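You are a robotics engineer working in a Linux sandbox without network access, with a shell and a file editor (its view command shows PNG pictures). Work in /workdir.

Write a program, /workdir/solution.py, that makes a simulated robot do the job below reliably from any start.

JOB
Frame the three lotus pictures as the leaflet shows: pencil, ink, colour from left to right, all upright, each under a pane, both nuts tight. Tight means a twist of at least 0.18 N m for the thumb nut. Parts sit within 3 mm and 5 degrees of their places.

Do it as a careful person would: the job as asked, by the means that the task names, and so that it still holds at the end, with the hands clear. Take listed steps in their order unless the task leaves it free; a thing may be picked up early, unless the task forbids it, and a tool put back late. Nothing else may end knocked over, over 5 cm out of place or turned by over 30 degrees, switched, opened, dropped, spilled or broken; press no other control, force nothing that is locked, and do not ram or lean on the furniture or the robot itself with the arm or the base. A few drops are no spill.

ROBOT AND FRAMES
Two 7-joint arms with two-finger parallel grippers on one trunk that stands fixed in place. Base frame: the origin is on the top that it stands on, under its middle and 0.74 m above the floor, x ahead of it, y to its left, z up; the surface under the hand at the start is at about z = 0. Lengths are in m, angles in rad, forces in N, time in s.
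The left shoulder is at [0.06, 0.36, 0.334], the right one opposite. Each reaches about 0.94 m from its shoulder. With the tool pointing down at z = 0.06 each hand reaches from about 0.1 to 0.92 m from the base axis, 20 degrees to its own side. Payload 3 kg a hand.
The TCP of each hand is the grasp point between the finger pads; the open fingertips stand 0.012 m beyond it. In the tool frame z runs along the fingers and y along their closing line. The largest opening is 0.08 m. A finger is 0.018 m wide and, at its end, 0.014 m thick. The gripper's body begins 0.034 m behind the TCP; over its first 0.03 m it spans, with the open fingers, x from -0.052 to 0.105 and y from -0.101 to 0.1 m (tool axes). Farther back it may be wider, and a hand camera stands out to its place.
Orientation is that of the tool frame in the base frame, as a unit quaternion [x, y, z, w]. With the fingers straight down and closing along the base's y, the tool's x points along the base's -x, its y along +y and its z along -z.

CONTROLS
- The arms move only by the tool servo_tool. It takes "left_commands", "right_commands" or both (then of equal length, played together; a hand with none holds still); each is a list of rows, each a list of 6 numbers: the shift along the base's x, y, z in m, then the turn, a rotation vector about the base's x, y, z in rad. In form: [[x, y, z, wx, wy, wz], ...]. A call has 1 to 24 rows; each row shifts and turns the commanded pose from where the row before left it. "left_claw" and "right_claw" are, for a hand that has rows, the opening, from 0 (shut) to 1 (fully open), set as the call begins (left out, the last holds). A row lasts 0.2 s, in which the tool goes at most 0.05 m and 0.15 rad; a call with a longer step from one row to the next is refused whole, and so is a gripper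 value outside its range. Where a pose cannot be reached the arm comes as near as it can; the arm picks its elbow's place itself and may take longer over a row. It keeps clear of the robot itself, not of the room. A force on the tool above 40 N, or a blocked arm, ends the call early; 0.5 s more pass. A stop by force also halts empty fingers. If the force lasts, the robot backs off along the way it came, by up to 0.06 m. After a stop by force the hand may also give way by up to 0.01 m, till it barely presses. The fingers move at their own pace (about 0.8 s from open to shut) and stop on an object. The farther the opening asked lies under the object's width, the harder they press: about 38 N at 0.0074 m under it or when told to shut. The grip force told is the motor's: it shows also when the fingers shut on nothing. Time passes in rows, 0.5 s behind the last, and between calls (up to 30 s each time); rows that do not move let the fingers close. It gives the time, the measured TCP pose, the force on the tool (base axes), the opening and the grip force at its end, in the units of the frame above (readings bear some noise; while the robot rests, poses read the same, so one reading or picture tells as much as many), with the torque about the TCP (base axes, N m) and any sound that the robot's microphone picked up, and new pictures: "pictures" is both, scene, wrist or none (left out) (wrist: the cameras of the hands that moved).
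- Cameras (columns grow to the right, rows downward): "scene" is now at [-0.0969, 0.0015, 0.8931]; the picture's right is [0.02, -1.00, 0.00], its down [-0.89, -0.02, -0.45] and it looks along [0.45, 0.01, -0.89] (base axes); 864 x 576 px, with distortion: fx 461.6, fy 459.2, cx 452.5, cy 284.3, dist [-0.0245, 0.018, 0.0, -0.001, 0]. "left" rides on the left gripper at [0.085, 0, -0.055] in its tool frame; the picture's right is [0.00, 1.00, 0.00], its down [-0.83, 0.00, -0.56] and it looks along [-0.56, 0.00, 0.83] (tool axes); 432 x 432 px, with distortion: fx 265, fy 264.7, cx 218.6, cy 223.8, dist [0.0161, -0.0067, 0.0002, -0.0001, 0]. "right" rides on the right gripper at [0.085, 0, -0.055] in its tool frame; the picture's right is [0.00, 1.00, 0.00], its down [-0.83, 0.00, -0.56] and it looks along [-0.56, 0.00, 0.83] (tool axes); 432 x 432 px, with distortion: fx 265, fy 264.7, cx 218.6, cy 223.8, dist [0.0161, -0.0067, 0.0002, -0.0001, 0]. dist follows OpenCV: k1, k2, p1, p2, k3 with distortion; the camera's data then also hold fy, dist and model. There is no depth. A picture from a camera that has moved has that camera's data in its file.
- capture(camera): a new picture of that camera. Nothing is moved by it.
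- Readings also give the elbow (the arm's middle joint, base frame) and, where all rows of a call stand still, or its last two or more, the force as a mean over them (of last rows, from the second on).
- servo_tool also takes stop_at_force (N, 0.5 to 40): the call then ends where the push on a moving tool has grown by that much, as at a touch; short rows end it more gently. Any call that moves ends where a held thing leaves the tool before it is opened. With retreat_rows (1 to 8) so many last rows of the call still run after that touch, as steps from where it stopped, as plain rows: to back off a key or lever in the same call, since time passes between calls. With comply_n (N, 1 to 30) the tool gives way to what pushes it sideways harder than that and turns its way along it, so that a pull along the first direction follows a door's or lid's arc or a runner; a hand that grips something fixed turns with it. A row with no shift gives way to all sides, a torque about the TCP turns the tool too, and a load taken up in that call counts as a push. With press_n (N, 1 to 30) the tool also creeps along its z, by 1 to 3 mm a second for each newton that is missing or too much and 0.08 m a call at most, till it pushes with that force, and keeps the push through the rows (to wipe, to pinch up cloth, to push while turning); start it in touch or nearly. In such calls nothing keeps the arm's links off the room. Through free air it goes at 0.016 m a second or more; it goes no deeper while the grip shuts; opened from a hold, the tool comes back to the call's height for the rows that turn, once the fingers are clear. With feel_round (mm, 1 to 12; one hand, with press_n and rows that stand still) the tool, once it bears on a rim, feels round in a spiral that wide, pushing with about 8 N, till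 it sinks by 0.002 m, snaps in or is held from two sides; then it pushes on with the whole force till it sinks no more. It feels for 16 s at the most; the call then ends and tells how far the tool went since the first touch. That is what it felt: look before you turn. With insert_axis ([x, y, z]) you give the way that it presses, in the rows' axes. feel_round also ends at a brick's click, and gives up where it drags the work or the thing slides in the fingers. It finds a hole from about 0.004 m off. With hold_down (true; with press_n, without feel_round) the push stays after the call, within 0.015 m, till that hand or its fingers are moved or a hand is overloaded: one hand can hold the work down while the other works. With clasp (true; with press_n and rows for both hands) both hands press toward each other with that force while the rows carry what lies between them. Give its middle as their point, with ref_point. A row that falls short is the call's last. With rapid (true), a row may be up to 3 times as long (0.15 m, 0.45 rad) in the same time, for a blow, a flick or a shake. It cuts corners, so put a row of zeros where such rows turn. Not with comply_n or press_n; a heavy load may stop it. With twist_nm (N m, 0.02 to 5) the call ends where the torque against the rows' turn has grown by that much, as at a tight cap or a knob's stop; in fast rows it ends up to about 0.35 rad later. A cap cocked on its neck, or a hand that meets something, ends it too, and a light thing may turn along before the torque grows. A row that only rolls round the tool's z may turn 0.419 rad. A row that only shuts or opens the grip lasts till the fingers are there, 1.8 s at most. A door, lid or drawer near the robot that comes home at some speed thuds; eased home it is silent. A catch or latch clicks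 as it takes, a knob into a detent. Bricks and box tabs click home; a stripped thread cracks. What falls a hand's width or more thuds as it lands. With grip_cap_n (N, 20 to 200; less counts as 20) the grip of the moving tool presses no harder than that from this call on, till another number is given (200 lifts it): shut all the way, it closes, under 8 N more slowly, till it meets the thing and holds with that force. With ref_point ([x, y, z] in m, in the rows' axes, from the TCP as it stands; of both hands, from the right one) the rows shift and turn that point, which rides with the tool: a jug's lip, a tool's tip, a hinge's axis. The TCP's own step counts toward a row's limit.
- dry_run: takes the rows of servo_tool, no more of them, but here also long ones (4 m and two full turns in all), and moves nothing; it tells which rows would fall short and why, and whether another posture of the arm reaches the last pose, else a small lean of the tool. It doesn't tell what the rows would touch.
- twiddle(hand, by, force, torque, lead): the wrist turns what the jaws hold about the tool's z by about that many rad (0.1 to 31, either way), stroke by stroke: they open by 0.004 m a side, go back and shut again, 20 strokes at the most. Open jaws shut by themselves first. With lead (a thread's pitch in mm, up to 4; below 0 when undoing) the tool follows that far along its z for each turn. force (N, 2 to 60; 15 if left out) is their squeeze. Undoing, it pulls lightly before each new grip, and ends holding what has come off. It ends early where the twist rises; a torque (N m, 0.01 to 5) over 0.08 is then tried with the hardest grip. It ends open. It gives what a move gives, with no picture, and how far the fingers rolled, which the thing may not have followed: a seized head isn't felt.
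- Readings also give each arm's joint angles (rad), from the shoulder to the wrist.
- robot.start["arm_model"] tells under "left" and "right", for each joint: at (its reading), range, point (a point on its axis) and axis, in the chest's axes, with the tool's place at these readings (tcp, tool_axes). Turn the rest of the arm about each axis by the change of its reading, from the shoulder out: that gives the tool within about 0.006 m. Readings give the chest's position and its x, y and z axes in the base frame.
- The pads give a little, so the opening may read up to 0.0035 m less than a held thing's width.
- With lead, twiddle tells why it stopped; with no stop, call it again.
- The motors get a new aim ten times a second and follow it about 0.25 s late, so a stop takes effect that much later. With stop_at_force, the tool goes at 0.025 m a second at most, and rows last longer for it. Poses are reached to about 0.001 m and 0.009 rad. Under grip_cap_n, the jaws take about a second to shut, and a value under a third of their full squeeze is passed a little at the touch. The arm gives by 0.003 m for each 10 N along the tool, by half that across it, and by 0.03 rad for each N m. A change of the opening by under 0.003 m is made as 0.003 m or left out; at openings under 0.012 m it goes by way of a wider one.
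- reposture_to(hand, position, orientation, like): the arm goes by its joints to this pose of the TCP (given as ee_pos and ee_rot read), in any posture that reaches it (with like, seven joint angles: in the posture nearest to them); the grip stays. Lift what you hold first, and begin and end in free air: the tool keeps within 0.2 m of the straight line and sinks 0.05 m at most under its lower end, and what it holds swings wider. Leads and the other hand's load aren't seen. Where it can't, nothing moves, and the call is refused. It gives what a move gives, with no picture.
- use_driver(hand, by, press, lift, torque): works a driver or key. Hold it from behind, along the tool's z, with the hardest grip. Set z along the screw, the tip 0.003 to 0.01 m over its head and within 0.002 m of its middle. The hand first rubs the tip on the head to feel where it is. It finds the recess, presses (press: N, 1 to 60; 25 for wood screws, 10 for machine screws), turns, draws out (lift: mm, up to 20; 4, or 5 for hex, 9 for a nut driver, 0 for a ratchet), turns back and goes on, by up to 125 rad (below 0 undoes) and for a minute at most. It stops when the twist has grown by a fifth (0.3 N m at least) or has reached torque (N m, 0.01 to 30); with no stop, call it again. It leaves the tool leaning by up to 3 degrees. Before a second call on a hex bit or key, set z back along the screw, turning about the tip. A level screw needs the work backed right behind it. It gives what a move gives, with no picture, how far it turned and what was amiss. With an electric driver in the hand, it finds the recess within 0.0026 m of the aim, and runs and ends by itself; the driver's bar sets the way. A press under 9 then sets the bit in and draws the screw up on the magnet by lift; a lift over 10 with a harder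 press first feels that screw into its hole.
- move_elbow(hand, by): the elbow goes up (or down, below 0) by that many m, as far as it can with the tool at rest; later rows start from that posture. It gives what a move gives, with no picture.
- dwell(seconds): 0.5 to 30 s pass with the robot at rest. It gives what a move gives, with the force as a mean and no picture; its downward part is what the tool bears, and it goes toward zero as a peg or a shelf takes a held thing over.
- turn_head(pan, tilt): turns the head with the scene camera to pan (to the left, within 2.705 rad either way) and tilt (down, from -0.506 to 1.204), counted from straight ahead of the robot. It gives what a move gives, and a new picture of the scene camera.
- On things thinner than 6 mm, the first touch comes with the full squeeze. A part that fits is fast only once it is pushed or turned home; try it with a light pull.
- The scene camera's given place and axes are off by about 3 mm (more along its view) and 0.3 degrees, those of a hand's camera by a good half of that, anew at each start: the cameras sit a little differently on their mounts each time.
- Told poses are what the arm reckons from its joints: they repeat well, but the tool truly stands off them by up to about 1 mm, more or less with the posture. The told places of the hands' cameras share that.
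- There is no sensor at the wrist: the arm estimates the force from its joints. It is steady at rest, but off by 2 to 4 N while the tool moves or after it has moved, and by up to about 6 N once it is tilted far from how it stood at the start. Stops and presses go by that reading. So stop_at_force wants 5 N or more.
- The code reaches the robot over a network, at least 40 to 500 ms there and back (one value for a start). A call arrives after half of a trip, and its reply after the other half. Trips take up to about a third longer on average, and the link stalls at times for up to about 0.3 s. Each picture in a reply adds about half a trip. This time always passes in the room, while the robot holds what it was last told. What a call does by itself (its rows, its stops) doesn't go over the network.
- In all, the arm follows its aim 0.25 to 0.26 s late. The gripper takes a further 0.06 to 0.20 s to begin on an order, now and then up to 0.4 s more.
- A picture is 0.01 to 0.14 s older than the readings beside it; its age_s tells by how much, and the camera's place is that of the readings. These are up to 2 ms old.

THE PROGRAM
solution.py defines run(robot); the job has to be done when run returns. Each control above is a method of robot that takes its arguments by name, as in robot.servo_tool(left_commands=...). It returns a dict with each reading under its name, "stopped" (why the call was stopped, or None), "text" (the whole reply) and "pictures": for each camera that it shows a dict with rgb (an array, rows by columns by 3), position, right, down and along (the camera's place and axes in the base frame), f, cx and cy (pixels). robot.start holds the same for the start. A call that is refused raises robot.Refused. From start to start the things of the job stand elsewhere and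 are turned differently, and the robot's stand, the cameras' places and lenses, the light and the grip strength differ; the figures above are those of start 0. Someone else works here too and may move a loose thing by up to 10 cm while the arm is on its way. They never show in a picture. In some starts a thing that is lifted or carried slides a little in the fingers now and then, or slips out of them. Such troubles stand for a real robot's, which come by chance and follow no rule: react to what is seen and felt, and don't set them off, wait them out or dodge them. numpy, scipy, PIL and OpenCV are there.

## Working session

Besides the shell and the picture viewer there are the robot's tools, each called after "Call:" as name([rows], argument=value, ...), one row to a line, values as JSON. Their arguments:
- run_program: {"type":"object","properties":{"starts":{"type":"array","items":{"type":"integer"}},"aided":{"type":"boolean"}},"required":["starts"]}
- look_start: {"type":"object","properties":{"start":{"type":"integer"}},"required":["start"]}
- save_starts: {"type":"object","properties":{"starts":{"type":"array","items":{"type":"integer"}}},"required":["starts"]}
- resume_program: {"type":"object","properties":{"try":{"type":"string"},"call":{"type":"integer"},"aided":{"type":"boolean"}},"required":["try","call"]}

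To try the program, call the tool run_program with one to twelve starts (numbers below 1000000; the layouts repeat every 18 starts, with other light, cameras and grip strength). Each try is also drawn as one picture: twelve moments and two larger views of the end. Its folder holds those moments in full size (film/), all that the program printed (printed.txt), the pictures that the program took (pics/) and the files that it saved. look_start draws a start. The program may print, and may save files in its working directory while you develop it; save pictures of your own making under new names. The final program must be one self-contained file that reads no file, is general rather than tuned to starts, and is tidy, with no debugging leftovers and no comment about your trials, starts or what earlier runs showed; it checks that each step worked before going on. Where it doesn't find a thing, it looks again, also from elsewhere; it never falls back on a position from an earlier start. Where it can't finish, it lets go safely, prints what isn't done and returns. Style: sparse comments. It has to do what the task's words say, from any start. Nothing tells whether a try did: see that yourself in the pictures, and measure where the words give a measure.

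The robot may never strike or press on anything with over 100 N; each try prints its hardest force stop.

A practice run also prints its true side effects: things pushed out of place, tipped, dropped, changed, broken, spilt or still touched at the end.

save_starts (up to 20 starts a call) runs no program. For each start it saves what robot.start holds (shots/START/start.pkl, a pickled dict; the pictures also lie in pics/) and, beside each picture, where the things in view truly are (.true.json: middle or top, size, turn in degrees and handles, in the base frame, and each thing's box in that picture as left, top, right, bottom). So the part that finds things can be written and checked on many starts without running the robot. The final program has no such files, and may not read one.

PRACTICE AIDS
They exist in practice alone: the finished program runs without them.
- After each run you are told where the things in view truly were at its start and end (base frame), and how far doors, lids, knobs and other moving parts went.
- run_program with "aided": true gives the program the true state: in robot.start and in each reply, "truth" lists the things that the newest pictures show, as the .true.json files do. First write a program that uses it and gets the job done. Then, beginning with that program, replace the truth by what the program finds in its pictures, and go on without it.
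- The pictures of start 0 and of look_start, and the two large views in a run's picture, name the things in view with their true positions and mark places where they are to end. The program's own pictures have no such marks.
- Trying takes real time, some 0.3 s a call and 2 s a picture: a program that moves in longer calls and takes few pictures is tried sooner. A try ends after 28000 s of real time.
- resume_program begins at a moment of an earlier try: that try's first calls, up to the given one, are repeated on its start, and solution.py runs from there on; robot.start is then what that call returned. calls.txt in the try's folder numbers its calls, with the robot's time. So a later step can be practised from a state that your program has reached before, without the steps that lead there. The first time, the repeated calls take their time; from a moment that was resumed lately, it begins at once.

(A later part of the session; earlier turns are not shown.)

```bash
cd /workdir && cat src/60_job*
```

```text
# ---------------------------------------------------------------- the job

STARTING, TIGHTENING = [(10, 0.28)], [(18, 0.28), (18, 0.28), (10, 0.28), (3, 0.22)]  # rad, N m
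LOWEST_CARRY, FLUSH, LEVEL_ROLL = 0.026, 0.0012, 0.1
RETRY_SHIFTS = 0.0007 * np.array([(0, 0), (0, 0), (-1, 0), (1, 0), (0, -1), (0, 1)])
MOST_TRIES = 20


@dataclass
class Grip:
    hand: np.ndarray  # the tool's pose in the part's frame
    width: float
    opening: float
    force: float


def grips(kind, fitting):
    """Ways to hold a part, best first; fewer of them serve for fitting it than for moving it."""
    yaws = (0,) if fitting else (0, np.pi)
    if kind.sheet:
        return [Grip(hand_at(x, y, z - kind.thick, yaw, lean), 0.055, opening, 20)
                for yaw in yaws for x in (-0.001, 0.01, -0.012, 0.02, -0.022)[:1 if fitting else 5]
                for lean in (LEAN, 0.6, 0.7, 0.25, 0)[:3 if fitting else 5] for z in (-0.0001, 0.0007)
                for y, opening in ((0, 0.068), (0, 0.062), (0.002, 0.0615), (-0.002, 0.0615))]
    if kind is FRONT:
        return [Grip(hand_at(0.012, y, -0.008, yaw, lean), 0.033, 0.046, 200)
                for yaw in yaws for lean in (0.3, 0) for y in (0.04, -0.04)]
    if kind is NUT:
        return [Grip(hand_at(-TIP[0] * (1 - 1.5 * lean), 0, z, yaw, lean), 0.025, 0.036, 30)
                for z in ((-0.0108,) if fitting else (-0.0108, -0.006, -0.0025))
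                for lean in ((0,) if fitting else (0, 0.3, 0.6))
                for yaw in sorted(np.arange(-11, 13) * np.pi / 12, key=abs)]
    return [Grip(hand_at(0.034, y, -0.006, yaw, 0), 0.0234, 0.036, 200) for yaw in yaws for y in (0.04, -0.04)]


def unrolled(part):
    """The pose to grip a part at. A sheet with one side up is taken with a level hand, at its lower side."""
    roll = np.arcsin(part.T[2, 1]) * part.kind.sheet
    return raised(part.T, -abs(part.kind.half[1] * np.sin(roll))) @ pose(w=(-roll, 0, 0))


class Job:
    def __init__(self, robot):
        self.link = Link(robot)
        self.arms = [Arm(self.link, "left"), Arm(self.link, "right")]
        self.bench = Bench(self.link, self.arms)
        self.room_made, self.misses = False, 0
        self.studs_to_do = [STUD_Y, -STUD_Y, STUD_Y]
        DEV.job = self  # DEV

    def arms_for(self, part):
        """The arms, the handier one first."""
        return sorted(self.bench.arms_for(part.T), key=lambda arm: apart(arm.aim, part.T) > 0.05)

    def plan(self, part, target, fitting=False):
        """An arm and a grip that take the part to its target, and what is in the fingers' way."""
        options, others = [], self.bench.others(part)
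        choice = sorted(grips(part.kind, fitting), key=lambda g: part.kind is NUT and
                        int(tilt_of(part.T @ g.hand @ DOWN) / 0.35))
        if self.misses > 1:
            np.random.default_rng(self.misses).shuffle(choice)
        places = [unrolled(part), target]
        for margin, arm, grip in product((0.003 if part.kind.sheet else 0.006, 0.001), self.arms_for(part), choice):
            if arm.reaches(*[T @ grip.hand for T in places]):
                hand = np.vstack([hand_points(grip.opening), hand_points(grip.width)])
                points = np.vstack([apply(T @ grip.hand, hand) for T in places[:1 if fitting else 2]])
                depths = [other.depth(points, margin).max() for other in others]
                if max(depths) < 0:
                    return arm, grip, None
                options.append((max(depths), arm, grip, others[np.argmax(depths)]))
        DEV.log("  tight", part.kind.name, *[(round(o[0], 4), o[3].kind.name) for o in sorted(options, key=lambda o: o[0])[:1]])  # DEV
        return min(options, key=lambda option: option[0], default=[None] * 4)[1:]

    def reach_for(self, arm, part, grip, beyond=0.0):
        """Lowers the open fingers round a part."""
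        over = raised(unrolled(part) @ grip.hand, 0.04)
        if part.kind is PANE and self.bench.back.covers(part.T, 0.05):
            arm.travel(over)
        else:
            self.bench.sight(arm, part, over, 0.006)
        top = apply(part.T, footprint(part.kind) * [1, 1, 0])[:, 2].max()
        part.T = unrolled(part)
        goal = raised(part.T @ grip.hand, -beyond)
        arm.go(at_least(goal, top + 0.022), opening=grip.opening, grip_cap_n=grip.force, step=0.005, rest=1)
        if not arm.bear_down(goal) and arm.tool[2, 3] - goal[2, 3] > 0.0005:
            arm.touch(moved(arm.aim, between(arm.tool, goal)))
        DEV.log("  at grip", between(goal, arm.tool)[:3] * 1e3, six(grip.hand @ DOWN)[[0, 1, 2, 4, 5]] * 1e3, grip.opening, beyond)  # DEV
        if arm.tool[2, 3] - goal[2, 3] > beyond + (0.01 if part.kind.sheet else 0.004):
            raise Missing(f"something is in the way of the {part.kind.name}")

    def pick(self, arm, part, grip):
        """Lifts a part. Every other try at a sheet goes down to whatever it lies on."""
        self.misses += 1
        self.reach_for(arm, part, grip, 0.012 * (part.kind.sheet and self.misses % 2 == 0))
        width = arm.set_opening(grip.width - 0.01, grip.force)
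        DEV.log("  shut %.0f" % (width * 1e4), arm.read("grip_force"))  # DEV
        if not -0.0075 < width - grip.width < 0.003:
            raise Missing(f"the grip missed the {part.kind.name}")
        arm.load, arm.grip, arm.hold = part, grip, inv(arm.tool) @ part.T
        DEV.lifted(arm)  # DEV
        arm.go(raised(arm.aim, 0.01), step=0.005)
        self.misses = 0

    def carry(self, arm, goal):
        """Takes the load to the goal, just above whatever it passes."""
        load, path = arm.load, arm.way(arm.aim, goal @ inv(arm.hold), 0.018)
        points = np.vstack([apply(arm.hold, footprint(load.kind)), hand_points(arm.grip.width)])
        lifts = [max(self.bench.depth(load, there, 0.01).max() + 0.008, LOWEST_CARRY - there[:, 2].min(), 0)
                 for there in (apply(T, points) for T in path)]
        heights = maximum_filter1d([T[2, 3] + lift for T, lift in zip(path, lifts)], 3)
        arm.go(*[raised(T, z - T[2, 3]) for T, z in zip(path, heights)], step=0.025, rest=1)

    def check_hold(self, arm):
        """Measures how the load sits in the fingers, and blanks it out of the view that is returned."""
        view, kind = arm.look(), arm.load.kind
        spread = [0.005, 0.005, 0.002, 1e-4, 1e-4, 1e-4] if kind is NUT else [0.005, 0.002, 0.002, 0.02, 0.1, 0.02]
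        fit = view.best_fit(kind, view.tool @ arm.hold, spread, (4, 2, 2), (20, 12, 7, 4, 2, 2))
        DEV.log("  hold", six(inv(view.tool @ arm.hold) @ fit.T) * 1e3, "%.2f" % fit.support, len(fit.marks[0]))  # DEV
        if fit.support < 0.6:
            raise Setback(f"the {kind.name} is not seen in the hand")
        arm.hold = inv(view.tool) @ fit.T
        x, _, z = apply(inv(arm.hold), TIP + grid([0], [-0.035, 0.035], [0])).T
        if kind.sheet and (z.min() < -0.0055 or abs(x).max() > 0.008):
            raise Setback(f"the {kind.name} sits badly in the hand")
        view.hide(apply(fit.T, [*footprint(kind, 0.003), *footprint(kind, 0.003) * [1, 1, 0]]))
        return view

    def release(self, arm):
        arm.load.T, arm.load = arm.tool @ arm.hold, None
        arm.set_opening(arm.grip.width + 0.005, arm.grip.force)
        arm.go(raised(arm.aim, 0.012), step=0.004)

    def set_down(self, arm, spot):
        self.carry(arm, raised(spot, 0.015))
        arm.touch(raised(spot @ inv(arm.hold), -0.01))
        self.release(arm)

    def put_aside(self, part, away_from=None):
        DEV.log("ASIDE", part.kind.name)  # DEV
        self.inspect(part)
        for spot in islice(self.bench.rests_for(part, away_from), 6):
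            arm, grip, _ = self.plan(part, spot)
            if arm:
                self.pick(self.bench.engage(arm), part, grip)
                return self.set_down(arm, spot)
        self.misses += 1
        raise Missing(f"the {part.kind.name} cannot be moved")

    def insert(self, arm, seat, depth):
        """Lowers the load by depth into its seat on the frame, and lets go of it there."""
        frame, kind = self.bench.frame, arm.load.kind
        aside = {NUT: flat(0.035, -0.03 * np.sign(seat[1, 3])), FRONT: flat(0.118)}.get(kind, flat(LANE + 0.005))
        ends = [(0, s * STUD_Y, 0) if kind is FRONT else (*(s * np.array(kind.half)), 0) for s in (1, -1)]
        y = apply(inv(frame.T), arm.load.T[:3, 3])[1]
        if kind.sheet and abs(y) > 0.1:
            self.carry(arm, level(frame.T) @ flat(LANE, np.clip(y, -0.2, 0.2)))
        for attempt, shift in enumerate(RETRY_SHIFTS):
            self.carry(arm, level(frame.T) @ seat @ aside)
            fit = self.check_hold(arm).refit(frame.kind, level(frame.T, self.bench.frame_top))
            if fit.support < LEAST_SUPPORT:
                raise Missing("the frame is not where it was")
            DEV.log("  frame again", between(frame.T @ seat, fit.T @ seat) * 1e3, "%.2f" % fit.support, len(fit.marks[0]))  # DEV
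            frame.T = fit.T
            goal = level(frame.T, self.bench.frame_top) @ seat @ flat(*shift) @ inv(arm.hold)
            goal = DEV.spoil(goal, kind, attempt)  # DEV
            self.carry(arm, raised(goal @ arm.hold, depth + 0.0075))
            arm.line_up(raised(goal, depth + 0.0015), apply(arm.hold, ends), 0.0003)
            arm.bear_down(raised(arm.aim, -depth - 0.0055))
            DEV.log("  seated", kind.name, between(goal, arm.tool) * 1e3)  # DEV
            if kind is NUT and arm.tool[2, 3] - goal[2, 3] > 0.003:
                arm.move(rest=4, press_n=6, feel_round=3)
            if arm.tool[2, 3] - goal[2, 3] < 0.0018:
                return self.release(arm)
            arm.go(raised(arm.aim, depth + 0.005), step=0.006)
        raise Setback(f"the {kind.name} does not go in")

    def inspect(self, part):
        self.bench.inspect(self.arms_for(part)[0], part)

    def sits_in(self, part, seat, beside=0.006, below=0.012, above=0.012):
        """Whether the part lies in its seat on the frame, within these bounds."""
        corners = grid([-1, 1], [-1, 1], [0]) * [*part.kind.half, 0] * (part.kind is not NUT)
        off = apply(part.T, corners) - apply(self.bench.frame.T @ seat, corners)
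        DEV.log("  off", part.kind.name, abs(off[:, :2]).max() * 1e3, off[:, 2] * 1e3) if abs(off).max() < 0.02 else 0  # DEV
        return abs(off[:, :2]).max() < beside and -below < off[:, 2].mean() and off[:, 2].max() < above

    def is_seated(self, part, seat, **bounds):
        self.inspect(part)
        return self.sits_in(part, seat, **bounds)

    def bring(self, part, seat, depth):
        """Takes a part to its seat, or first does what that needs."""
        bench = self.bench
        roll = abs(part.T[2, 1]) * part.kind.sheet
        if roll > 0.27:
            return self.draw(part, 0.045)
        arm, grip, blocker = self.plan(part, bench.frame.T @ seat, fitting=True)
        DEV.log("BRING", part.kind.name, part.name, arm and arm.side)  # DEV
        tipped = roll > LEVEL_ROLL and not bench.back.covers(part.T)
        hemmed_in = tipped and self.plan(part, unrolled(part))[2] not in (None, bench.board)
        if hemmed_in or part.kind.sheet and self.misses > 3:
            return self.draw(part, 0.025)
        movable = bench.loose + [bench.front] * (not bench.closed)
        if blocker in movable and blocker.T[2, 3] > part.T[2, 3]:
            return self.put_aside(blocker, away_from=part)
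        hides_back = part is bench.front and bench.back.covers(part.T, 0.05)
        if blocker or not arm or hides_back or self.misses > 1 or part.kind is NUT and tilt_of(part.T) > 0.2:
            return self.put_aside(part)
        bench.engage(arm)
        if part.kind is PANE and not bench.back.covers(part.T, 0.05):
            bench.watch_back(arm, part)
        self.pick(arm, part, grip)
        self.insert(arm, seat, depth)

    def make_room(self):
        """Lays the back and the front square on their own fields of the board."""
        bench = self.bench
        for arm in reversed(self.arms):
            if not arm.calibrated:
                bench.engage(arm)
        for part in (bench.back, bench.front):
            rest = next(bench.rests_for(part), part.T)
            if apart(rest, part.T) > 0.02 or abs(yaw_of(inv(rest) @ part.T)) > 0.1:
                self.put_aside(part)
                return self.inspect(part)
        self.room_made = True

    def hand_for(self, part, *poses):
        return self.bench.engage(max(self.arms_for(part), key=lambda arm: arm.reaches(*poses)))

    def feel_ends(self, sheet, seat):
        """Feels how far a sheet stands proud of its seat, at the end that is worse."""
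        ends = [level(self.bench.back.T, BACK.top) @ seat @ hand_at(x) for x in (0.03, -0.025)]
        arm, heights = self.hand_for(sheet, *ends), []
        arm.travel(raised(ends[0], 0.02), opening=0.02)
        for end in ends:
            arm.go(raised(end, 0.011), step=0.02)
            arm.bear_down(raised(end, -0.005))
            heights.append(arm.tool[2, 3] - end[2, 3])
            arm.go(raised(end, 0.014))
        DEV.log("  proud", np.array(heights) * 1e3)  # DEV
        return max(heights) if max(heights) > FLUSH else min(heights)

    def coax(self, sheet, seat):
        """Pushes in the ends and sides of a sheet that rests on the pocket's walls, so that it drops."""
        top = level(self.bench.back.T @ seat, BACK.top + 0.001)
        strokes = [(top @ hand_at(s * start - TIP[0], lean=0), top @ hand_at(s * end - TIP[0], lean=0), wide, narrow)
                   for start, end, wide, narrow in ((0.058, 0.047, 0.025, 0.025), (0.028, 0.028, 0.07, 0.052))
                   for s in (1, -1)]
        arm = self.hand_for(sheet, *[stroke[0] for stroke in strokes])
        DEV.log("COAX", arm.side)  # DEV
        arm.travel(raised(strokes[0][0], 0.03))
        for start, end, wide, narrow in strokes:
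            arm.go(raised(start, 0.03), raised(start, 0.008), opening=wide, step=0.015)
            arm.touch(start)
            arm.touch(end)
            arm.set_opening(narrow)
            arm.set_opening(wide)
            arm.go(raised(start, 0.002), raised(start, 0.03))

    def draw(self, sheet, distance):
        """Draws a sheet sideways under the fingertips: a leaning one onto its support, a level one outward."""
        leaning, side = abs(sheet.T[2, 1]) > LEVEL_ROLL, sheet.T[:3, 1]
        side = side * np.sign(side[2] if leaning else side @ between(self.bench.back.T, sheet.T)[:3])
        spot = pose(sheet.T[:3, 3] + leaning * SHEET_HALF[1] * side) @ hand_at(-TIP[0], lean=0)
        arm, self.misses = self.hand_for(sheet, spot), 0
        DEV.log("LEVER", arm.side, six(spot)[:3] * 1e3)  # DEV
        arm.travel(raised(spot, 0.025), opening=0)
        arm.go(raised(spot, 0.012), step=0.004)
        if not arm.bear_down(raised(spot, BOARD_TOP + TIP[2] - spot[2, 3] - 0.0005)):
            raise Missing(f"the {sheet.kind.name} is not felt where it was seen")
        arm.move(flat(*(distance * side[:2] / norm(side[:2]))) @ arm.aim, step=0.002, press_n=6)
        arm.go(raised(arm.tool, 0.02), step=0.005)
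        self.bench.survey()

    def lay(self, sheet, name, laid, seat, depth):
        """Brings a sheet to its pocket, or, once it is there, makes sure that it lies flat in it."""
        bench = self.bench
        if self.sits_in(sheet, seat):
            proud = self.feel_ends(sheet, seat)
            if proud > FLUSH:
                self.coax(sheet, seat)
                self.inspect(bench.back)
                proud = self.feel_ends(sheet, seat)
            if -0.002 < proud <= FLUSH:
                DEV.log("LAID", name, sheet.kind.name)  # DEV
                laid.append(name)
                bench.loose.remove(sheet)
                bench.back.kind, bench.watch = back_holding(bench.pictures, bench.panes), None
                return
            self.inspect(sheet)
        self.bring(sheet, seat, depth)

    def lay_picture(self, name):
        picture = self.bench.find(PICTURE, 1, flat(LANE), name)
        self.inspect(picture)
        if picture.name != name:
            raise Missing(f"that is not the {name} picture")
        self.lay(picture, name, self.bench.pictures, flat(0, POCKET_Y[name], -PANE.thick), POCKET_DEPTH)

    def lay_pane(self):
        bench = self.bench
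        pane = bench.find(PANE, len(POCKET_Y) - len(bench.panes), flat(LANE))
        seats = {name: flat(y=y) for name, y in POCKET_Y.items() if name not in bench.panes}
        if not any(self.sits_in(pane, seat) for seat in seats.values()):
            self.inspect(pane)
        name = min(seats, key=lambda name: min(apart(pane.T, bench.back.T @ seats[name]), 0.04))
        self.lay(pane, name, bench.panes, seats[name], PANE.thick)

    def close(self):
        front, seat = self.bench.front, flat(z=FRONT.thick)
        self.bench.closed = self.is_seated(front, seat, beside=0.015, below=0.002, above=0.002)
        if not self.bench.closed:
            self.bring(front, seat, STUD_LENGTH)

    def screw(self, nut, spells):
        """Runs a nut down its stud; tells whether the twist rose to a tight one."""
        nut.T = level(nut.T)
        arm, grip, _ = self.plan(nut, nut.T, fitting=True)
        if not arm:
            raise Missing("the stud is out of reach")
        self.reach_for(self.bench.engage(arm), nut, replace(grip, force=200))
        lowest = self.bench.frame_top + NUT.thick
        for by, torque in spells:
            stopped = self.link("twiddle", hand=arm.side, by=by, torque=torque, lead=THREAD_PITCH_MM)["stopped"]
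            arm.aim = arm.tool
            if stopped:
                break
            nut.T = at_least(raised(nut.T, -by / (2 * np.pi) * THREAD_PITCH_MM / 1000), lowest)
            arm.go(pose(between(arm.aim, nut.T @ grip.hand)[:3]) @ arm.aim, step=0.001)
        arm.go(raised(arm.aim, 0.03), step=0.01)
        return "twist" in (stopped or "")

    def fasten(self):
        """Starts a nut on the next stud, and tightens it if the other stud has one, too."""
        bench, y = self.bench, self.studs_to_do[0]
        tight, started = flat(0, y, NUT.thick), flat(0, y, NUT.thick + THREAD_LENGTH)
        if y in bench.nuts:
            bench.nuts.remove(y)
            bench.loose.append(Part(NUT, bench.front.T @ started))
        nut = bench.find(NUT, 2 - len(bench.nuts), tight)
        if not self.is_seated(nut, started, above=0.003):
            return self.bring(nut, started, STUD_LENGTH - FRONT.thick - THREAD_LENGTH)
        twisted = self.screw(nut, TIGHTENING if bench.nuts else STARTING)
        self.inspect(bench.front)
        if apply(bench.front.T, footprint(FRONT))[:, 2].max() > BACK.top + 0.002:
            raise Setback("the front does not lie flat")
        if bench.nuts and not (twisted and self.is_seated(nut, tight, above=0.0045)):
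            raise Setback("the nut is not tight yet")
        DEV.log("TIGHT" if bench.nuts else "STARTED", y)  # DEV
        bench.loose.remove(nut)
        bench.nuts.append(self.studs_to_do.pop(0))

    def steps_left(self):
        bench = self.bench
        return ([("frame back", self.make_room)] * (not self.room_made)
                + [(f"{name} picture", partial(self.lay_picture, name)) for name in POCKET_Y if name not in bench.pictures]
                + [(f"pane on the {name} picture", self.lay_pane) for name in POCKET_Y if name not in bench.panes]
                + [("frame front", self.close)] * (not bench.closed)
                + [(f"{'left' if y > 0 else 'right'} thumb nut", self.fasten) for y in self.studs_to_do])

    def let_go(self, arm):
        """Sets down what the hand still holds, notes where a lost load fell, and lifts the hand clear."""
        if arm.holds():
            with suppress(Setback, StopIteration):
                self.set_down(arm, next(T for T in self.bench.rests_for(arm.load) if arm.reaches(T @ inv(arm.hold))))
        if arm.holds():
            arm.touch(raised(arm.aim, -0.07))
        if arm.load:
            arm.load.T = pose(-arm.overrun) @ arm.tool @ arm.hold
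            self.bench.settle(arm.load)
            DEV.log("  fell", six(arm.load.T) * 1e3)  # DEV
            arm.load = None
        arm.set_opening(arm.read("width") + 0.005)
        arm.move(arm.unfolded(at_least(arm.aim, TRAVEL_HEIGHT)), step=0.01)

    def run(self):
        for arm in self.arms:
            arm.move(raised(arm.aim, 0.04))
        tries, surveyed = Counter(), False
        while (steps := self.steps_left()) and tries[len(steps)] < MOST_TRIES:
            tries[len(steps)] += 1
            try:
                if not surveyed:
                    self.bench.survey()
                    surveyed = True
                steps[0][1]()
            except Setback as setback:
                print(f"Setback: {setback}")
                DEV.log("SETBACK", setback)  # DEV
                surveyed = surveyed and not isinstance(setback, Missing)
                for arm in self.arms:
                    self.let_go(arm)
        for arm in self.arms:
            with suppress(Setback):
                arm.park()
        left = dict(self.steps_left())
        print("Not done: " + ", ".join(left) if left else "The pictures are framed.")


def run(robot):
    DEV.robot(robot)  # DEV
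    Job(robot).run()
```

```bash
cd /workdir && cat src/10_head.py src/20_parts.py src/50_bench.py
```

```text
"""Frames three lotus pictures: pictures, panes, frame front, two thumb nuts."""
from collections import Counter
from contextlib import suppress
from dataclasses import dataclass, replace
from functools import cache, partial
from itertools import islice, product

import cv2
import numpy as np
from scipy.ndimage import gaussian_filter1d, maximum_filter1d
from scipy.optimize import least_squares, linprog
from scipy.spatial.transform import Rotation

inv, norm = np.linalg.inv, np.linalg.norm


# ---------------------------------------------------------------- poses

def pose(p=(0, 0, 0), w=(0, 0, 0)):
    T = np.eye(4)
    T[:3, :3] = cv2.Rodrigues(np.array(w, float))[0]
    T[:3, 3] = p
    return T


def flat(x=0.0, y=0.0, z=0.0, yaw=0.0):
    return pose((x, y, z), (0, 0, yaw))


def from_six(v):
    return pose(v[:3], v[3:6])


def rotvec(T):
    return Rotation.from_matrix(T[:3, :3]).as_rotvec()


def six(T):
    return np.r_[T[:3, 3], rotvec(T)]


def between(A, B):
    """Shift and turn, in base axes, that lead from pose A to pose B."""
    return np.r_[B[:3, 3] - A[:3, 3], rotvec(B @ inv(A))]


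def moved(T, step):
    out = pose(w=step[3:]) @ T
    out[:3, 3] = T[:3, 3] + step[:3]
    return out


def apply(T, points):
    return np.asarray(points, float) @ T[:3, :3].T + T[:3, 3]


def raised(T, dz):
    return flat(z=dz) @ T


def at_least(T, height):
    return raised(T, max(0, height - T[2, 3]))


def yaw_of(T):
    return float(np.arctan2(-T[0, 1], T[1, 1]))


def tilt_of(T):
    return float(np.arccos(np.clip(T[2, 2], -1, 1)))


def level(T, z=None):
    return flat(T[0, 3], T[1, 3], T[2, 3] if z is None else z, yaw_of(T))


def apart(A, B):
    return float(norm(A[:2, 3] - B[:2, 3]))


def grid(xs, ys, zs):
    return np.stack(np.meshgrid(xs, ys, zs), -1).reshape(-1, 3)


def wrap(angle, period=2 * np.pi):
    return (angle + period / 2) % period - period / 2
# ---------------------------------------------------------------- the kit
# A part's frame sits in the middle of its top face: x up the picture, y to its left.

BOARD_TOP, RIB_TOP = 0.008, 0.015
BACK_REST, FRONT_REST = -0.085, 0.08  # along the board's x: its bare field and its long ribs
SHEET_RESTS = [(x, s * y) for x, y in ((0.045, 0.215), (-0.085, 0.215), (-0.085, 0.32)) for s in (1, -1)]
POCKET_Y = {"pencil": 0.08, "ink": 0.0, "colour": -0.08}
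POCKET_HALF, POCKET_DEPTH, WALL, FINGER_GAP = (0.0408, 0.0283), 0.007, 0.003, 0.016
FRAME_HALF, WINDOW_HALF, SHEET_HALF = (0.0625, 0.15), (0.036, 0.0235), (0.04, 0.0275)
SUN = (0.022, -0.011)
STUD_Y, STUD_RADIUS, STUD_LENGTH = 0.132, 0.003, 0.022
THREAD_LENGTH, THREAD_PITCH_MM = 0.006, 1.0

# Weights on the logarithms of red, green and blue.
LIGHT, RED, GREEN, BLUE, YELLOW = (0, 1, 0), (1, -1, 0), (-1, 1, 0), (-1, 0, 1), (0, 1, -1)
PAPER, BRASS, GILT = (-0.4, 0, 1), (0.3, 0.7, -1), (-0.3, 1, -0.4)


def outline(corners, sign=1, depth=0.0, z=0.0, step=0.006, trim=0.001):
    """Edge pieces round an anticlockwise polygon.

    A row holds middle (3), half length (3), outward normal (3), the sign of
    inside minus outside, and the depth of the side face below.
    """
    rows = []
    for a, b in zip(corners, corners[1:] + corners[:1]):
        a, b = np.array([*a, z]), np.array([*b, z])
        along, length = (b - a) / norm(b - a), norm(b - a) - 2 * trim
        n = max(1, round(length / step))
        for i in range(n):
            middle = a + along * (trim + length * (i + 0.5) / n)
            rows.append([*middle, *(along * length / n / 2), along[1], -along[0], 0, sign, depth])
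    return np.array(rows)


def oblong(hx, hy, y=0.0, **style):
    return outline([(hx, y - hy), (hx, y + hy), (-hx, y + hy), (-hx, y - hy)], **style)


def circle(radius, n, x=0.0, y=0.0, sign=1, depth=0.0, z=0.0):
    angles = np.arange(n) * 2 * np.pi / n
    half = radius * 1.2 / n
    return np.array([[x + radius * c, y + radius * s, z, -s * half, c * half, 0, c, s, 0, sign, depth]
                     for c, s in zip(np.cos(angles), np.sin(angles))])


def pocket_walls(filled=(), grow=0.0, **style):
    """Edges of the pockets' walls, without the inner ones of the pockets named."""
    ix, iy = np.array(POCKET_HALF) - grow
    ox, oy = np.array(POCKET_HALF) + WALL + grow
    g = FINGER_GAP
    bracket = [(g, -oy), (ox, -oy), (ox, oy), (g, oy), (g, iy), (ix, iy), (ix, -iy), (g, -iy)]
    edges = np.vstack([outline([(s * a, y + s * b) for a, b in bracket], **style)
                       for y in POCKET_Y.values() for s in (1, -1)])
    for name in filled:
        edges = edges[(abs(edges[:, :2] - [0, POCKET_Y[name]]) > [ix + 1e-4, iy + 1e-4]).any(1)]
    return edges


def mirrored(*blocks):
    return [(a * x, b * y, *rest) for x, y, *rest in blocks for a in {1, np.sign(-x) or 1} for b in {1, np.sign(-y) or 1}]


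@dataclass(eq=False)
class Kind:
    name: str
    half: tuple
    thick: float
    top: float           # height of the top face where the part is laid out
    blocks: list         # its shape: (x, y, half x, half y, top)
    rough: list          # (colour weights, least contrast, edges) for the search
    colour: tuple = None  # colour weights and edges for the fit
    edges: np.ndarray = None
    solid: bool = False  # side faces look like the top, so the silhouette counts

    @property
    def sheet(self):
        return self.half == SHEET_HALF


@dataclass(eq=False)
class Part:
    kind: Kind
    T: np.ndarray
    name: str = ""

    def depth(self, points, margin=0.0):
        """How far each point lies under the top of whatever of the part is within margin of it."""
        local, blocks = apply(inv(self.T), points)[:, None], np.array(self.kind.blocks)
        beside = abs(local[..., :2] - blocks[:, :2])
        beside = norm(beside, axis=2) - blocks[:, 2] if self.kind is NUT else (beside - blocks[:, 2:4]).max(2)
        return np.where(beside < margin, blocks[:, 4] - local[..., 2], -1).max(1)

    def covers(self, T, margin=0.0):
        return bool((abs(apply(inv(self.T), T[:3, 3])[:2]) < np.array(self.kind.half) + margin).all())


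def back_holding(pictures, panes):
    """The frame back with pictures and panes in these pockets."""
    rough = [(LIGHT, 0.15, pocket_walls(pictures, 0.0012, step=0.02)), (RED, 0.1, oblong(*FRAME_HALF, step=0.02))]
    blocks = mirrored((0, 0, *FRAME_HALF, -POCKET_DEPTH), (0.0517, 0, 0.0108, 0.15, 0), (0, 0.137, 0.0625, 0.013, 0),
                      (0, STUD_Y, STUD_RADIUS, STUD_RADIUS, STUD_LENGTH),
                      *[(0.03, y, 0.014, WALL / 2, 0) for y in (0.0298, 0.0502, 0.1098)])
    blocks += [(0, POCKET_Y[name], *SHEET_HALF, 0 if name in panes else -0.003) for name in pictures]
    colour, outer_only = (YELLOW, ()) if len(panes) == len(POCKET_Y) else (LIGHT, POCKET_Y)
    return Kind("back", FRAME_HALF, 0.019, BOARD_TOP + 0.019, blocks, rough,
                colour, pocket_walls(outer_only, depth=POCKET_DEPTH))


BOARD = Kind("board", (0.16, 0.4), BOARD_TOP, BOARD_TOP,
             [(0, 0, 0.16, 0.4, 0), (0, 0, 2, 2, -BOARD_TOP)]
             + [(FRONT_REST, y, 0.056, 0.005, RIB_TOP - BOARD_TOP) for y in (-0.116, -0.04, 0.04, 0.116)]
             + [(x + dx, y, 0.003, 0.017, RIB_TOP - BOARD_TOP) for x, y in SHEET_RESTS for dx in (0.025, -0.025)],
             [(BLUE, 0.06, oblong(0.16, 0.4, step=0.02))])
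LEAFLET = Kind("leaflet", (0.2, 0.3), 0, 0, [(0, 0, 0.2, 0.3, 0)], [])
BACK = back_holding((), ())
FRONT = Kind("front", FRAME_HALF, 0.010, RIB_TOP + 0.010,
             mirrored((0.0492, 0, 0.0133, 0.15, 0), (0, 0.04, 0.04, 0.0165, 0), (0, 0.1267, 0.04, 0.0233, 0)),
             [(RED, 0.1, np.vstack([oblong(*FRAME_HALF, step=0.02)]
                                   + [oblong(*WINDOW_HALF, y, sign=-1, step=0.012) for y in POCKET_Y.values()]))],
             GILT, np.vstack([circle(0.0022, 8, s * 0.047, i * 0.015) for s in (1, -1) for i in range(-9, 10)]))
PICTURE = Kind("picture", SHEET_HALF, 0.004, RIB_TOP + 0.004, [(0, 0, *SHEET_HALF, 0)],
               [(PAPER, 0.15, oblong(*SHEET_HALF, step=0.008))], PAPER, oblong(*SHEET_HALF, depth=0.004))
PANE = Kind("pane", SHEET_HALF, 0.003, RIB_TOP + 0.003, [(0, 0, *SHEET_HALF, 0)],
            [(GREEN, 0.04, oblong(*SHEET_HALF, step=0.005))], GREEN, oblong(*SHEET_HALF, depth=0.003), True)
NUT = Kind("nut", (0.013, 0.013), 0.013, BOARD_TOP + 0.013, [(0, 0, 0.013, 0.013, 0)],
           [(BRASS, 0.25, circle(0.013, 24, z=-0.0045))],
           BRASS, np.vstack([circle(0.0127, 36, depth=0.009), circle(0.003, 16, sign=-1)]), True)
# ---------------------------------------------------------------- where things are

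LEAST_SCORE = {"board": 0.25, "back": 0.55, "front": 0.4, "picture": 0.7, "pane": 0.6, "nut": 0.65}
LANE = (FRONT_REST - BACK_REST) / 2  # from the back's middle to the gap between back and front
CLOSE_LOOK = 0.19
LOOKOUTS = [(0.02, -0.3), (0.02, 0.3), (0.06, 0), (-0.14, 0), (0.02, -0.5), (0.16, -0.36), (0.16, 0.36)]


def footprint(kind, margin=0.0):
    """Points all over a part's underside."""
    hx, hy = np.array(kind.half) + margin
    return grid(np.linspace(-hx, hx, int(hx / 0.0025) + 2), np.linspace(-hy, hy, int(hy / 0.0025) + 2), [-kind.thick])


def pane_in(tint):
    """The pane-shaped patch with the most tint in a plan of millimetre cells, as (mean tint, pose)."""
    patches = []
    for degrees in np.arange(-90, 90, 1.5):
        shape = cv2.warpAffine(np.pad(np.ones((79, 55), np.float32), ((11, 11), (23, 23))),
                               cv2.getRotationMatrix2D((50, 50), degrees, 1), (101, 101))
        _, mean, _, (j, i) = cv2.minMaxLoc(cv2.filter2D(tint, -1, shape / shape.sum(), borderType=cv2.BORDER_CONSTANT))
        patches.append((mean, (i - tint.shape[0] // 2) / 1000, (j - tint.shape[1] // 2) / 1000, 0, np.radians(degrees)))
    mean, *place = max(patches)
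    return mean, flat(*place)


class Bench:
    """Keeps track of the parts."""

    def __init__(self, link, arms):
        self.link, self.arms = link, arms
        self.scene_shift = np.zeros(2)
        self.board = self.back = self.front = None
        self.loose, self.mistaken, self.lookouts = [], [], []
        self.pictures, self.panes, self.closed, self.nuts = [], [], False, []
        self.watch = None

    @property
    def frame(self):
        return self.front if self.closed else self.back

    @property
    def frame_top(self):
        return BACK.top + self.closed * FRONT.thick

    @property
    def leaflet(self):
        """A wedge behind the board that takes in the standing leaflet."""
        return Part(LEAFLET, self.board.T @ pose((0.17, 0, -BOARD_TOP), (0, -1, 0)) @ flat(0.15))

    def others(self, part):
        nuts = [Part(NUT, self.front.T @ flat(0, y, NUT.thick + THREAD_LENGTH)) for y in self.nuts]
        back = Part(BACK, raised(self.front.T, -FRONT.thick)) if self.closed else self.back
        return [p for p in (self.board, self.leaflet, back, self.front, *nuts, *self.loose) if p is not part]

    def depth(self, part, points, margin):
        return np.max([other.depth(points, margin) for other in self.others(part)], 0)

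    def settle(self, part):
        """Lowers the part's pose onto whatever lies under it."""
        T, points = level(part.T, 0), footprint(part.kind, -0.007) * [1, 1, 0]
        ground = self.depth(part, apply(T, points), 0.001)
        along_x, along_y, z = linprog([0, 0, 1], -points - [0, 0, 1], -ground, bounds=(-0.5, 0.5)).x
        part.T = T @ pose((0, 0, z), (np.arctan(along_y), -np.arctan(along_x), 0)) @ flat(z=part.kind.thick)

    def arms_for(self, T):
        return sorted(self.arms, key=lambda arm: -arm.sign * (T[1, 3] - self.board.T[1, 3] + 0.05))

    def engage(self, arm):
        """Gives the board over to one arm."""
        for other in self.arms:
            if other is not arm:
                other.park()
        if not arm.calibrated:
            self.calibrate(arm)
        return arm

    def survey(self):
        """Finds the parts in a picture of the scene camera."""
        for arm in self.arms:
            arm.park()
        view = View(self.link("capture", camera="scene")["pictures"]["scene"])
        view.T = flat(*self.scene_shift) @ view.T
        DEV.keep(view)  # DEV

        def find(kind, span=(0.22, 0.3), turn=np.pi, clear_of=None):
            for score, T in view.search(kind, flat(0.33, 0, kind.top), span, turn, 4):
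                DEV.log("  scene", kind.name, "%.2f (%d %d %d)" % (score, *T[:2, 3] * 1e3, np.degrees(yaw_of(T))))  # DEV
                if score > LEAST_SCORE[kind.name] and not (clear_of and clear_of.covers(T)):
                    return Part(kind, T)
            return None

        board = find(BOARD, (0.12, 0.2), 0.25)
        back = None if self.closed else find(back_holding(self.pictures, self.panes))
        front = find(FRONT, clear_of=back)
        if not (board and front and (back or self.closed or self.back and self.back.covers(front.T, 0.06))):
            raise Missing("the board or the frame is not in sight")
        self.board, self.back, self.front = board, back or self.back, front
        if self.closed:
            front.T = level(front.T, self.frame_top)
        self.loose, self.lookouts = [], list(LOOKOUTS)
        for kind in (PICTURE, NUT, PANE):
            for part in self.new_parts(view, kind, self.board.T @ flat(-0.03), (0.25, 0.54), self.mistaken):
                self.loose.append(part)
        if all(arm.calibrated for arm in self.arms):
            self.look_closely(self.arms_for(self.frame.T)[0], self.frame, 0.02)

    def new_parts(self, view, kind, around, span, mistaken=()):
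        """The parts of a kind in a view that are not yet accounted for."""
        laid = [Part(PICTURE, self.frame.T @ flat(y=POCKET_Y[name]), name) for name in self.pictures]
        for score, T in view.search(kind, level(around, kind.top), span, count=14 if kind is PANE else 6):
            if score < LEAST_SCORE[kind.name] or not view.plausible(kind, T) or self.leaflet.depth(T[None, :3, 3]) > 0:
                continue
            name, T = view.read_picture(T) if kind is PICTURE else ("", T)
            parts = [*self.others(None), *laid, *mistaken]
            known = [p.T for p in parts if p.kind is kind and p.name == name]
            known += [p.T @ flat(*SUN) for p in parts if kind is NUT and p.name == "colour"]
            *there, here, beside = view.project([K[:3, 3] for K in known + [T, T @ flat(0.015)]])
            if all(norm(pixel - here) > norm(beside - here) for pixel in there):
                DEV.log("  found", name or kind.name, "%.2f (%d %d %d)" % (score, *T[:2, 3] * 1e3, np.degrees(yaw_of(T))))  # DEV
                yield Part(kind, T, name)

    def find(self, kind, needed, near, name=""):
        """The loose part of this kind that is nearest to a place on the frame; looks round while some are missing."""
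        def known():
            return [part for part in self.loose if part.kind is kind and part.name == name]

        if kind is PANE and len(known()) < needed and not any(self.back.covers(p.T, 0.05) for p in known()):
            pane = Part(PANE, self.back.T)
            self.loose += [pane] * self.spot_pane(pane)
        while len(known()) < needed and self.lookouts:
            T = self.board.T @ flat(*self.lookouts.pop(0))
            arm = self.engage(self.arms_for(T)[0])
            T[1, 3] = min(T[1, 3], self.arms[0].shoulder[1])
            arm.travel(arm.eye_on(T, 0.3))
            view = arm.look()
            self.loose += [part for part in self.new_parts(view, kind, T, (0.2, 0.22)) if view.locate(kind, part.T)]
        if not known():
            raise Missing(f"no {name or 'loose'} {kind.name} is in sight")
        return min(known(), key=lambda part: apart(part.T, self.frame.T @ near))

    def sight(self, arm, part, eye, span=0.02):
        """Updates the part's pose from a picture that the hand takes at eye."""
        arm.travel(eye)
        view = arm.look()
        fit = view.locate(part.kind, part.T, span)
        if not fit:
            raise Missing(f"the {part.kind.name} is not where it was")
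        DEV.log("  sight", arm.side, part.kind.name, six(fit.T) * 1e3, "moved", between(part.T, fit.T) * 1e3, "%.2f" % fit.support)  # DEV
        part.T = fit.T
        return view, fit

    def look_closely(self, arm, part, span, surely_there=False):
        """Updates the part's pose, from a second side if in doubt. Returns the view that shows it best, if any."""
        best_view, best_support = None, 0
        for yaw in (0, -0.6 * arm.sign):
            arm.travel(arm.eye_on(flat(*part.T[:3, 3], yaw), CLOSE_LOOK))
            view = arm.look()
            fit = view.locate(part.kind, part.T, span, surely_there)
            if fit and fit.support > best_support:
                DEV.log("  sight", arm.side, part.kind.name, six(fit.T) * 1e3, "moved", between(part.T, fit.T) * 1e3, "%.2f" % fit.support)  # DEV
                best_view, best_support, part.T = view, fit.support, fit.T
            if best_support > SURE_SUPPORT:
                break
        return best_view

    def plan_of_back(self, arm, y):
        view, _ = self.sight(arm, self.back, arm.eye_on(self.back.T @ flat(0.05, y), 0.26))
        colours, seen = view.plan(raised(self.back.T, -PANE.thick), 0.15, 0.22, 0.001)
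        return np.where(seen[..., None], colours, np.nan), view.T[:3, 3]

    def watch_back(self, arm, pane):
        """Notes how the back looks before a pane comes near it."""
        y = 0.06 * np.sign(pane.T[1, 3] - self.back.T[1, 3])
        self.watch = arm, y, self.plan_of_back(arm, y)[0], self.back.T

    def spot_pane(self, pane):
        """Finds a pane on the back by the tint that it has added there."""
        if not self.watch:
            return False
        arm, y, before, back_then = self.watch
        now, eye = self.plan_of_back(self.engage(arm), y)
        change = now - before
        if abs(apply(self.back.T, footprint(BACK)) - apply(back_then, footprint(BACK))).max() > 0.004:
            change[:88] = change[-88:] = change[:, :70] = change[:, -70:] = np.nan  # what lies round it has shifted
        change -= np.nanmedian(change, (0, 1))
        paper = np.nanmedian(before[130:170, 200:240], (0, 1))
        expected = np.log1p(PANE_OPACITY * (np.exp(paper - before) * PANE_COLOUR - 1))
        change, expected = (c - 0.8 * c.mean(2, keepdims=True) for c in (change, expected))  # shadows count less
        share = np.nan_to_num((change * expected).sum(2) / (expected * expected + 3e-5).sum(2))
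        tint, place = pane_in(np.clip(1.2 * cv2.medianBlur(np.float32(share), 5), -1, 1))
        DEV.log("  tint %.3f" % tint, six(place) * 1e3)  # DEV
        DEV.picture(share * 100 + 80)  # DEV
        if tint < 0.28:
            return False
        seen, options = self.back.T @ place, []
        sight = seen[:3, 3] - eye
        for dz in np.arange(-0.016, 0.007, 0.002):
            pane.T = flat(*(sight * dz / sight[2])) @ seen
            self.settle(pane)
            options.append((abs(pane.T[2, 3] - seen[2, 3] - dz), dz, pane.T))
        pane.T = min(options)[2]
        DEV.log("  spotted", six(inv(self.back.T) @ pane.T) * 1e3)  # DEV
        if not self.back.covers(pane.T):
            if any(part.kind is PANE and apart(part.T, pane.T) < 0.015 for part in self.mistaken):
                return False
            self.look_closely(arm, pane, 0.014, surely_there=True)
            DEV.log("  refined", six(inv(self.back.T) @ pane.T) * 1e3)  # DEV
        return True

    def inspect(self, arm, part):
        """Takes a close look at a part and at its neighbours."""
        if part.kind is PANE and self.back.covers(part.T, 0.05) and self.spot_pane(part):
            return
        self.engage(arm)
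        view = self.look_closely(arm, part, 0.045)
        if not view:
            self.mistaken.append(part)
            raise Missing(f"the {part.kind.name} is not where it was")
        if part.kind is PICTURE:
            part.name, part.T = view.read_picture(part.T)
        for other in {*self.loose, self.frame, self.front}:
            if other is not part and part.kind is not FRONT and other.covers(part.T, 0.06):
                other.T = (view.locate(other.kind, other.T, 0.01) or other).T

    def calibrate(self, arm):
        """Finds how the hand's camera sits on its mount, from several views of the frame."""
        frame = self.frame
        surveyed, (x, y, z) = frame.T, frame.T[:3, 3]
        shots = [self.sight(arm, frame, arm.eye_on(flat(max(x, 0.24), y, z, arm.sign * yaw), distance, lean))
                 for distance, yaw, lean in ((0.22, 0, LEAN), (0.19, -1.2, LEAN), (0.17, -2.1, 0),
                                             (0.17, -0.8, 0), (0.17, 0.4, 0), (0.16, 0, LEAN))]
        height_spread = 0.0001 if tilt_of(frame.T) < 0.02 else 0.01

        def misfit(x):
            errors = [x[:3] / 0.003, x[3:6] / 0.005, [(x[8] - z) / height_spread]]
            for view, fit in shots:
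                view.T = view.told @ from_six(x[:6])
                errors.append(view.misfit(from_six(x[6:]), fit.marks) * 0.3)
            return np.concatenate(errors)

        best = least_squares(misfit, np.r_[np.zeros(6), six(frame.T)], x_scale=0.001)
        DEV.log("calibrate", arm.side, best.x * 1e3, "res %.2f" % (best.fun.std() / 0.3))  # DEV
        if best.fun.std() > 0.3:
            raise Missing("the frame moved while it was looked at")
        arm.mount_error, arm.calibrated, frame.T = from_six(best.x[:6]), True, from_six(best.x[6:])
        if not self.scene_shift.any():
            self.scene_shift = np.clip(between(surveyed, frame.T)[:2], -0.012, 0.012)
            for part in (self.board, self.front, *self.loose):
                part.T = flat(*self.scene_shift) @ part.T

    def rests_for(self, part, away_from=None):
        """Free places on the board to set a part down, the best first."""
        kind, steps = part.kind, np.arange(-10, 11) * 0.01
        if kind.sheet:
            spots = sorted((self.board.T @ flat(*rest) for rest in SHEET_RESTS), key=partial(apart, part.T))
            spots += [self.board.T @ flat(x, y) for x in (0.03, 0.09) for y in (0.32, -0.32)]
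        else:
            field = self.board.T @ flat(BACK_REST if part is self.back else FRONT_REST)
            spots = [field @ pose(shift) for shift in sorted(grid(steps, steps, [0]), key=norm)]
        for margin, spot in product((0.025, 0.006) if kind.sheet else (0.006,), spots):
            spot = level(spot, kind.top)
            points = apply(spot, footprint(kind))
            too_near = away_from and away_from.depth(points, 0.035).max() > -1
            if not too_near and self.board.covers(spot, -0.06) and self.depth(part, points, margin).max() < 0.001:
                yield spot
```

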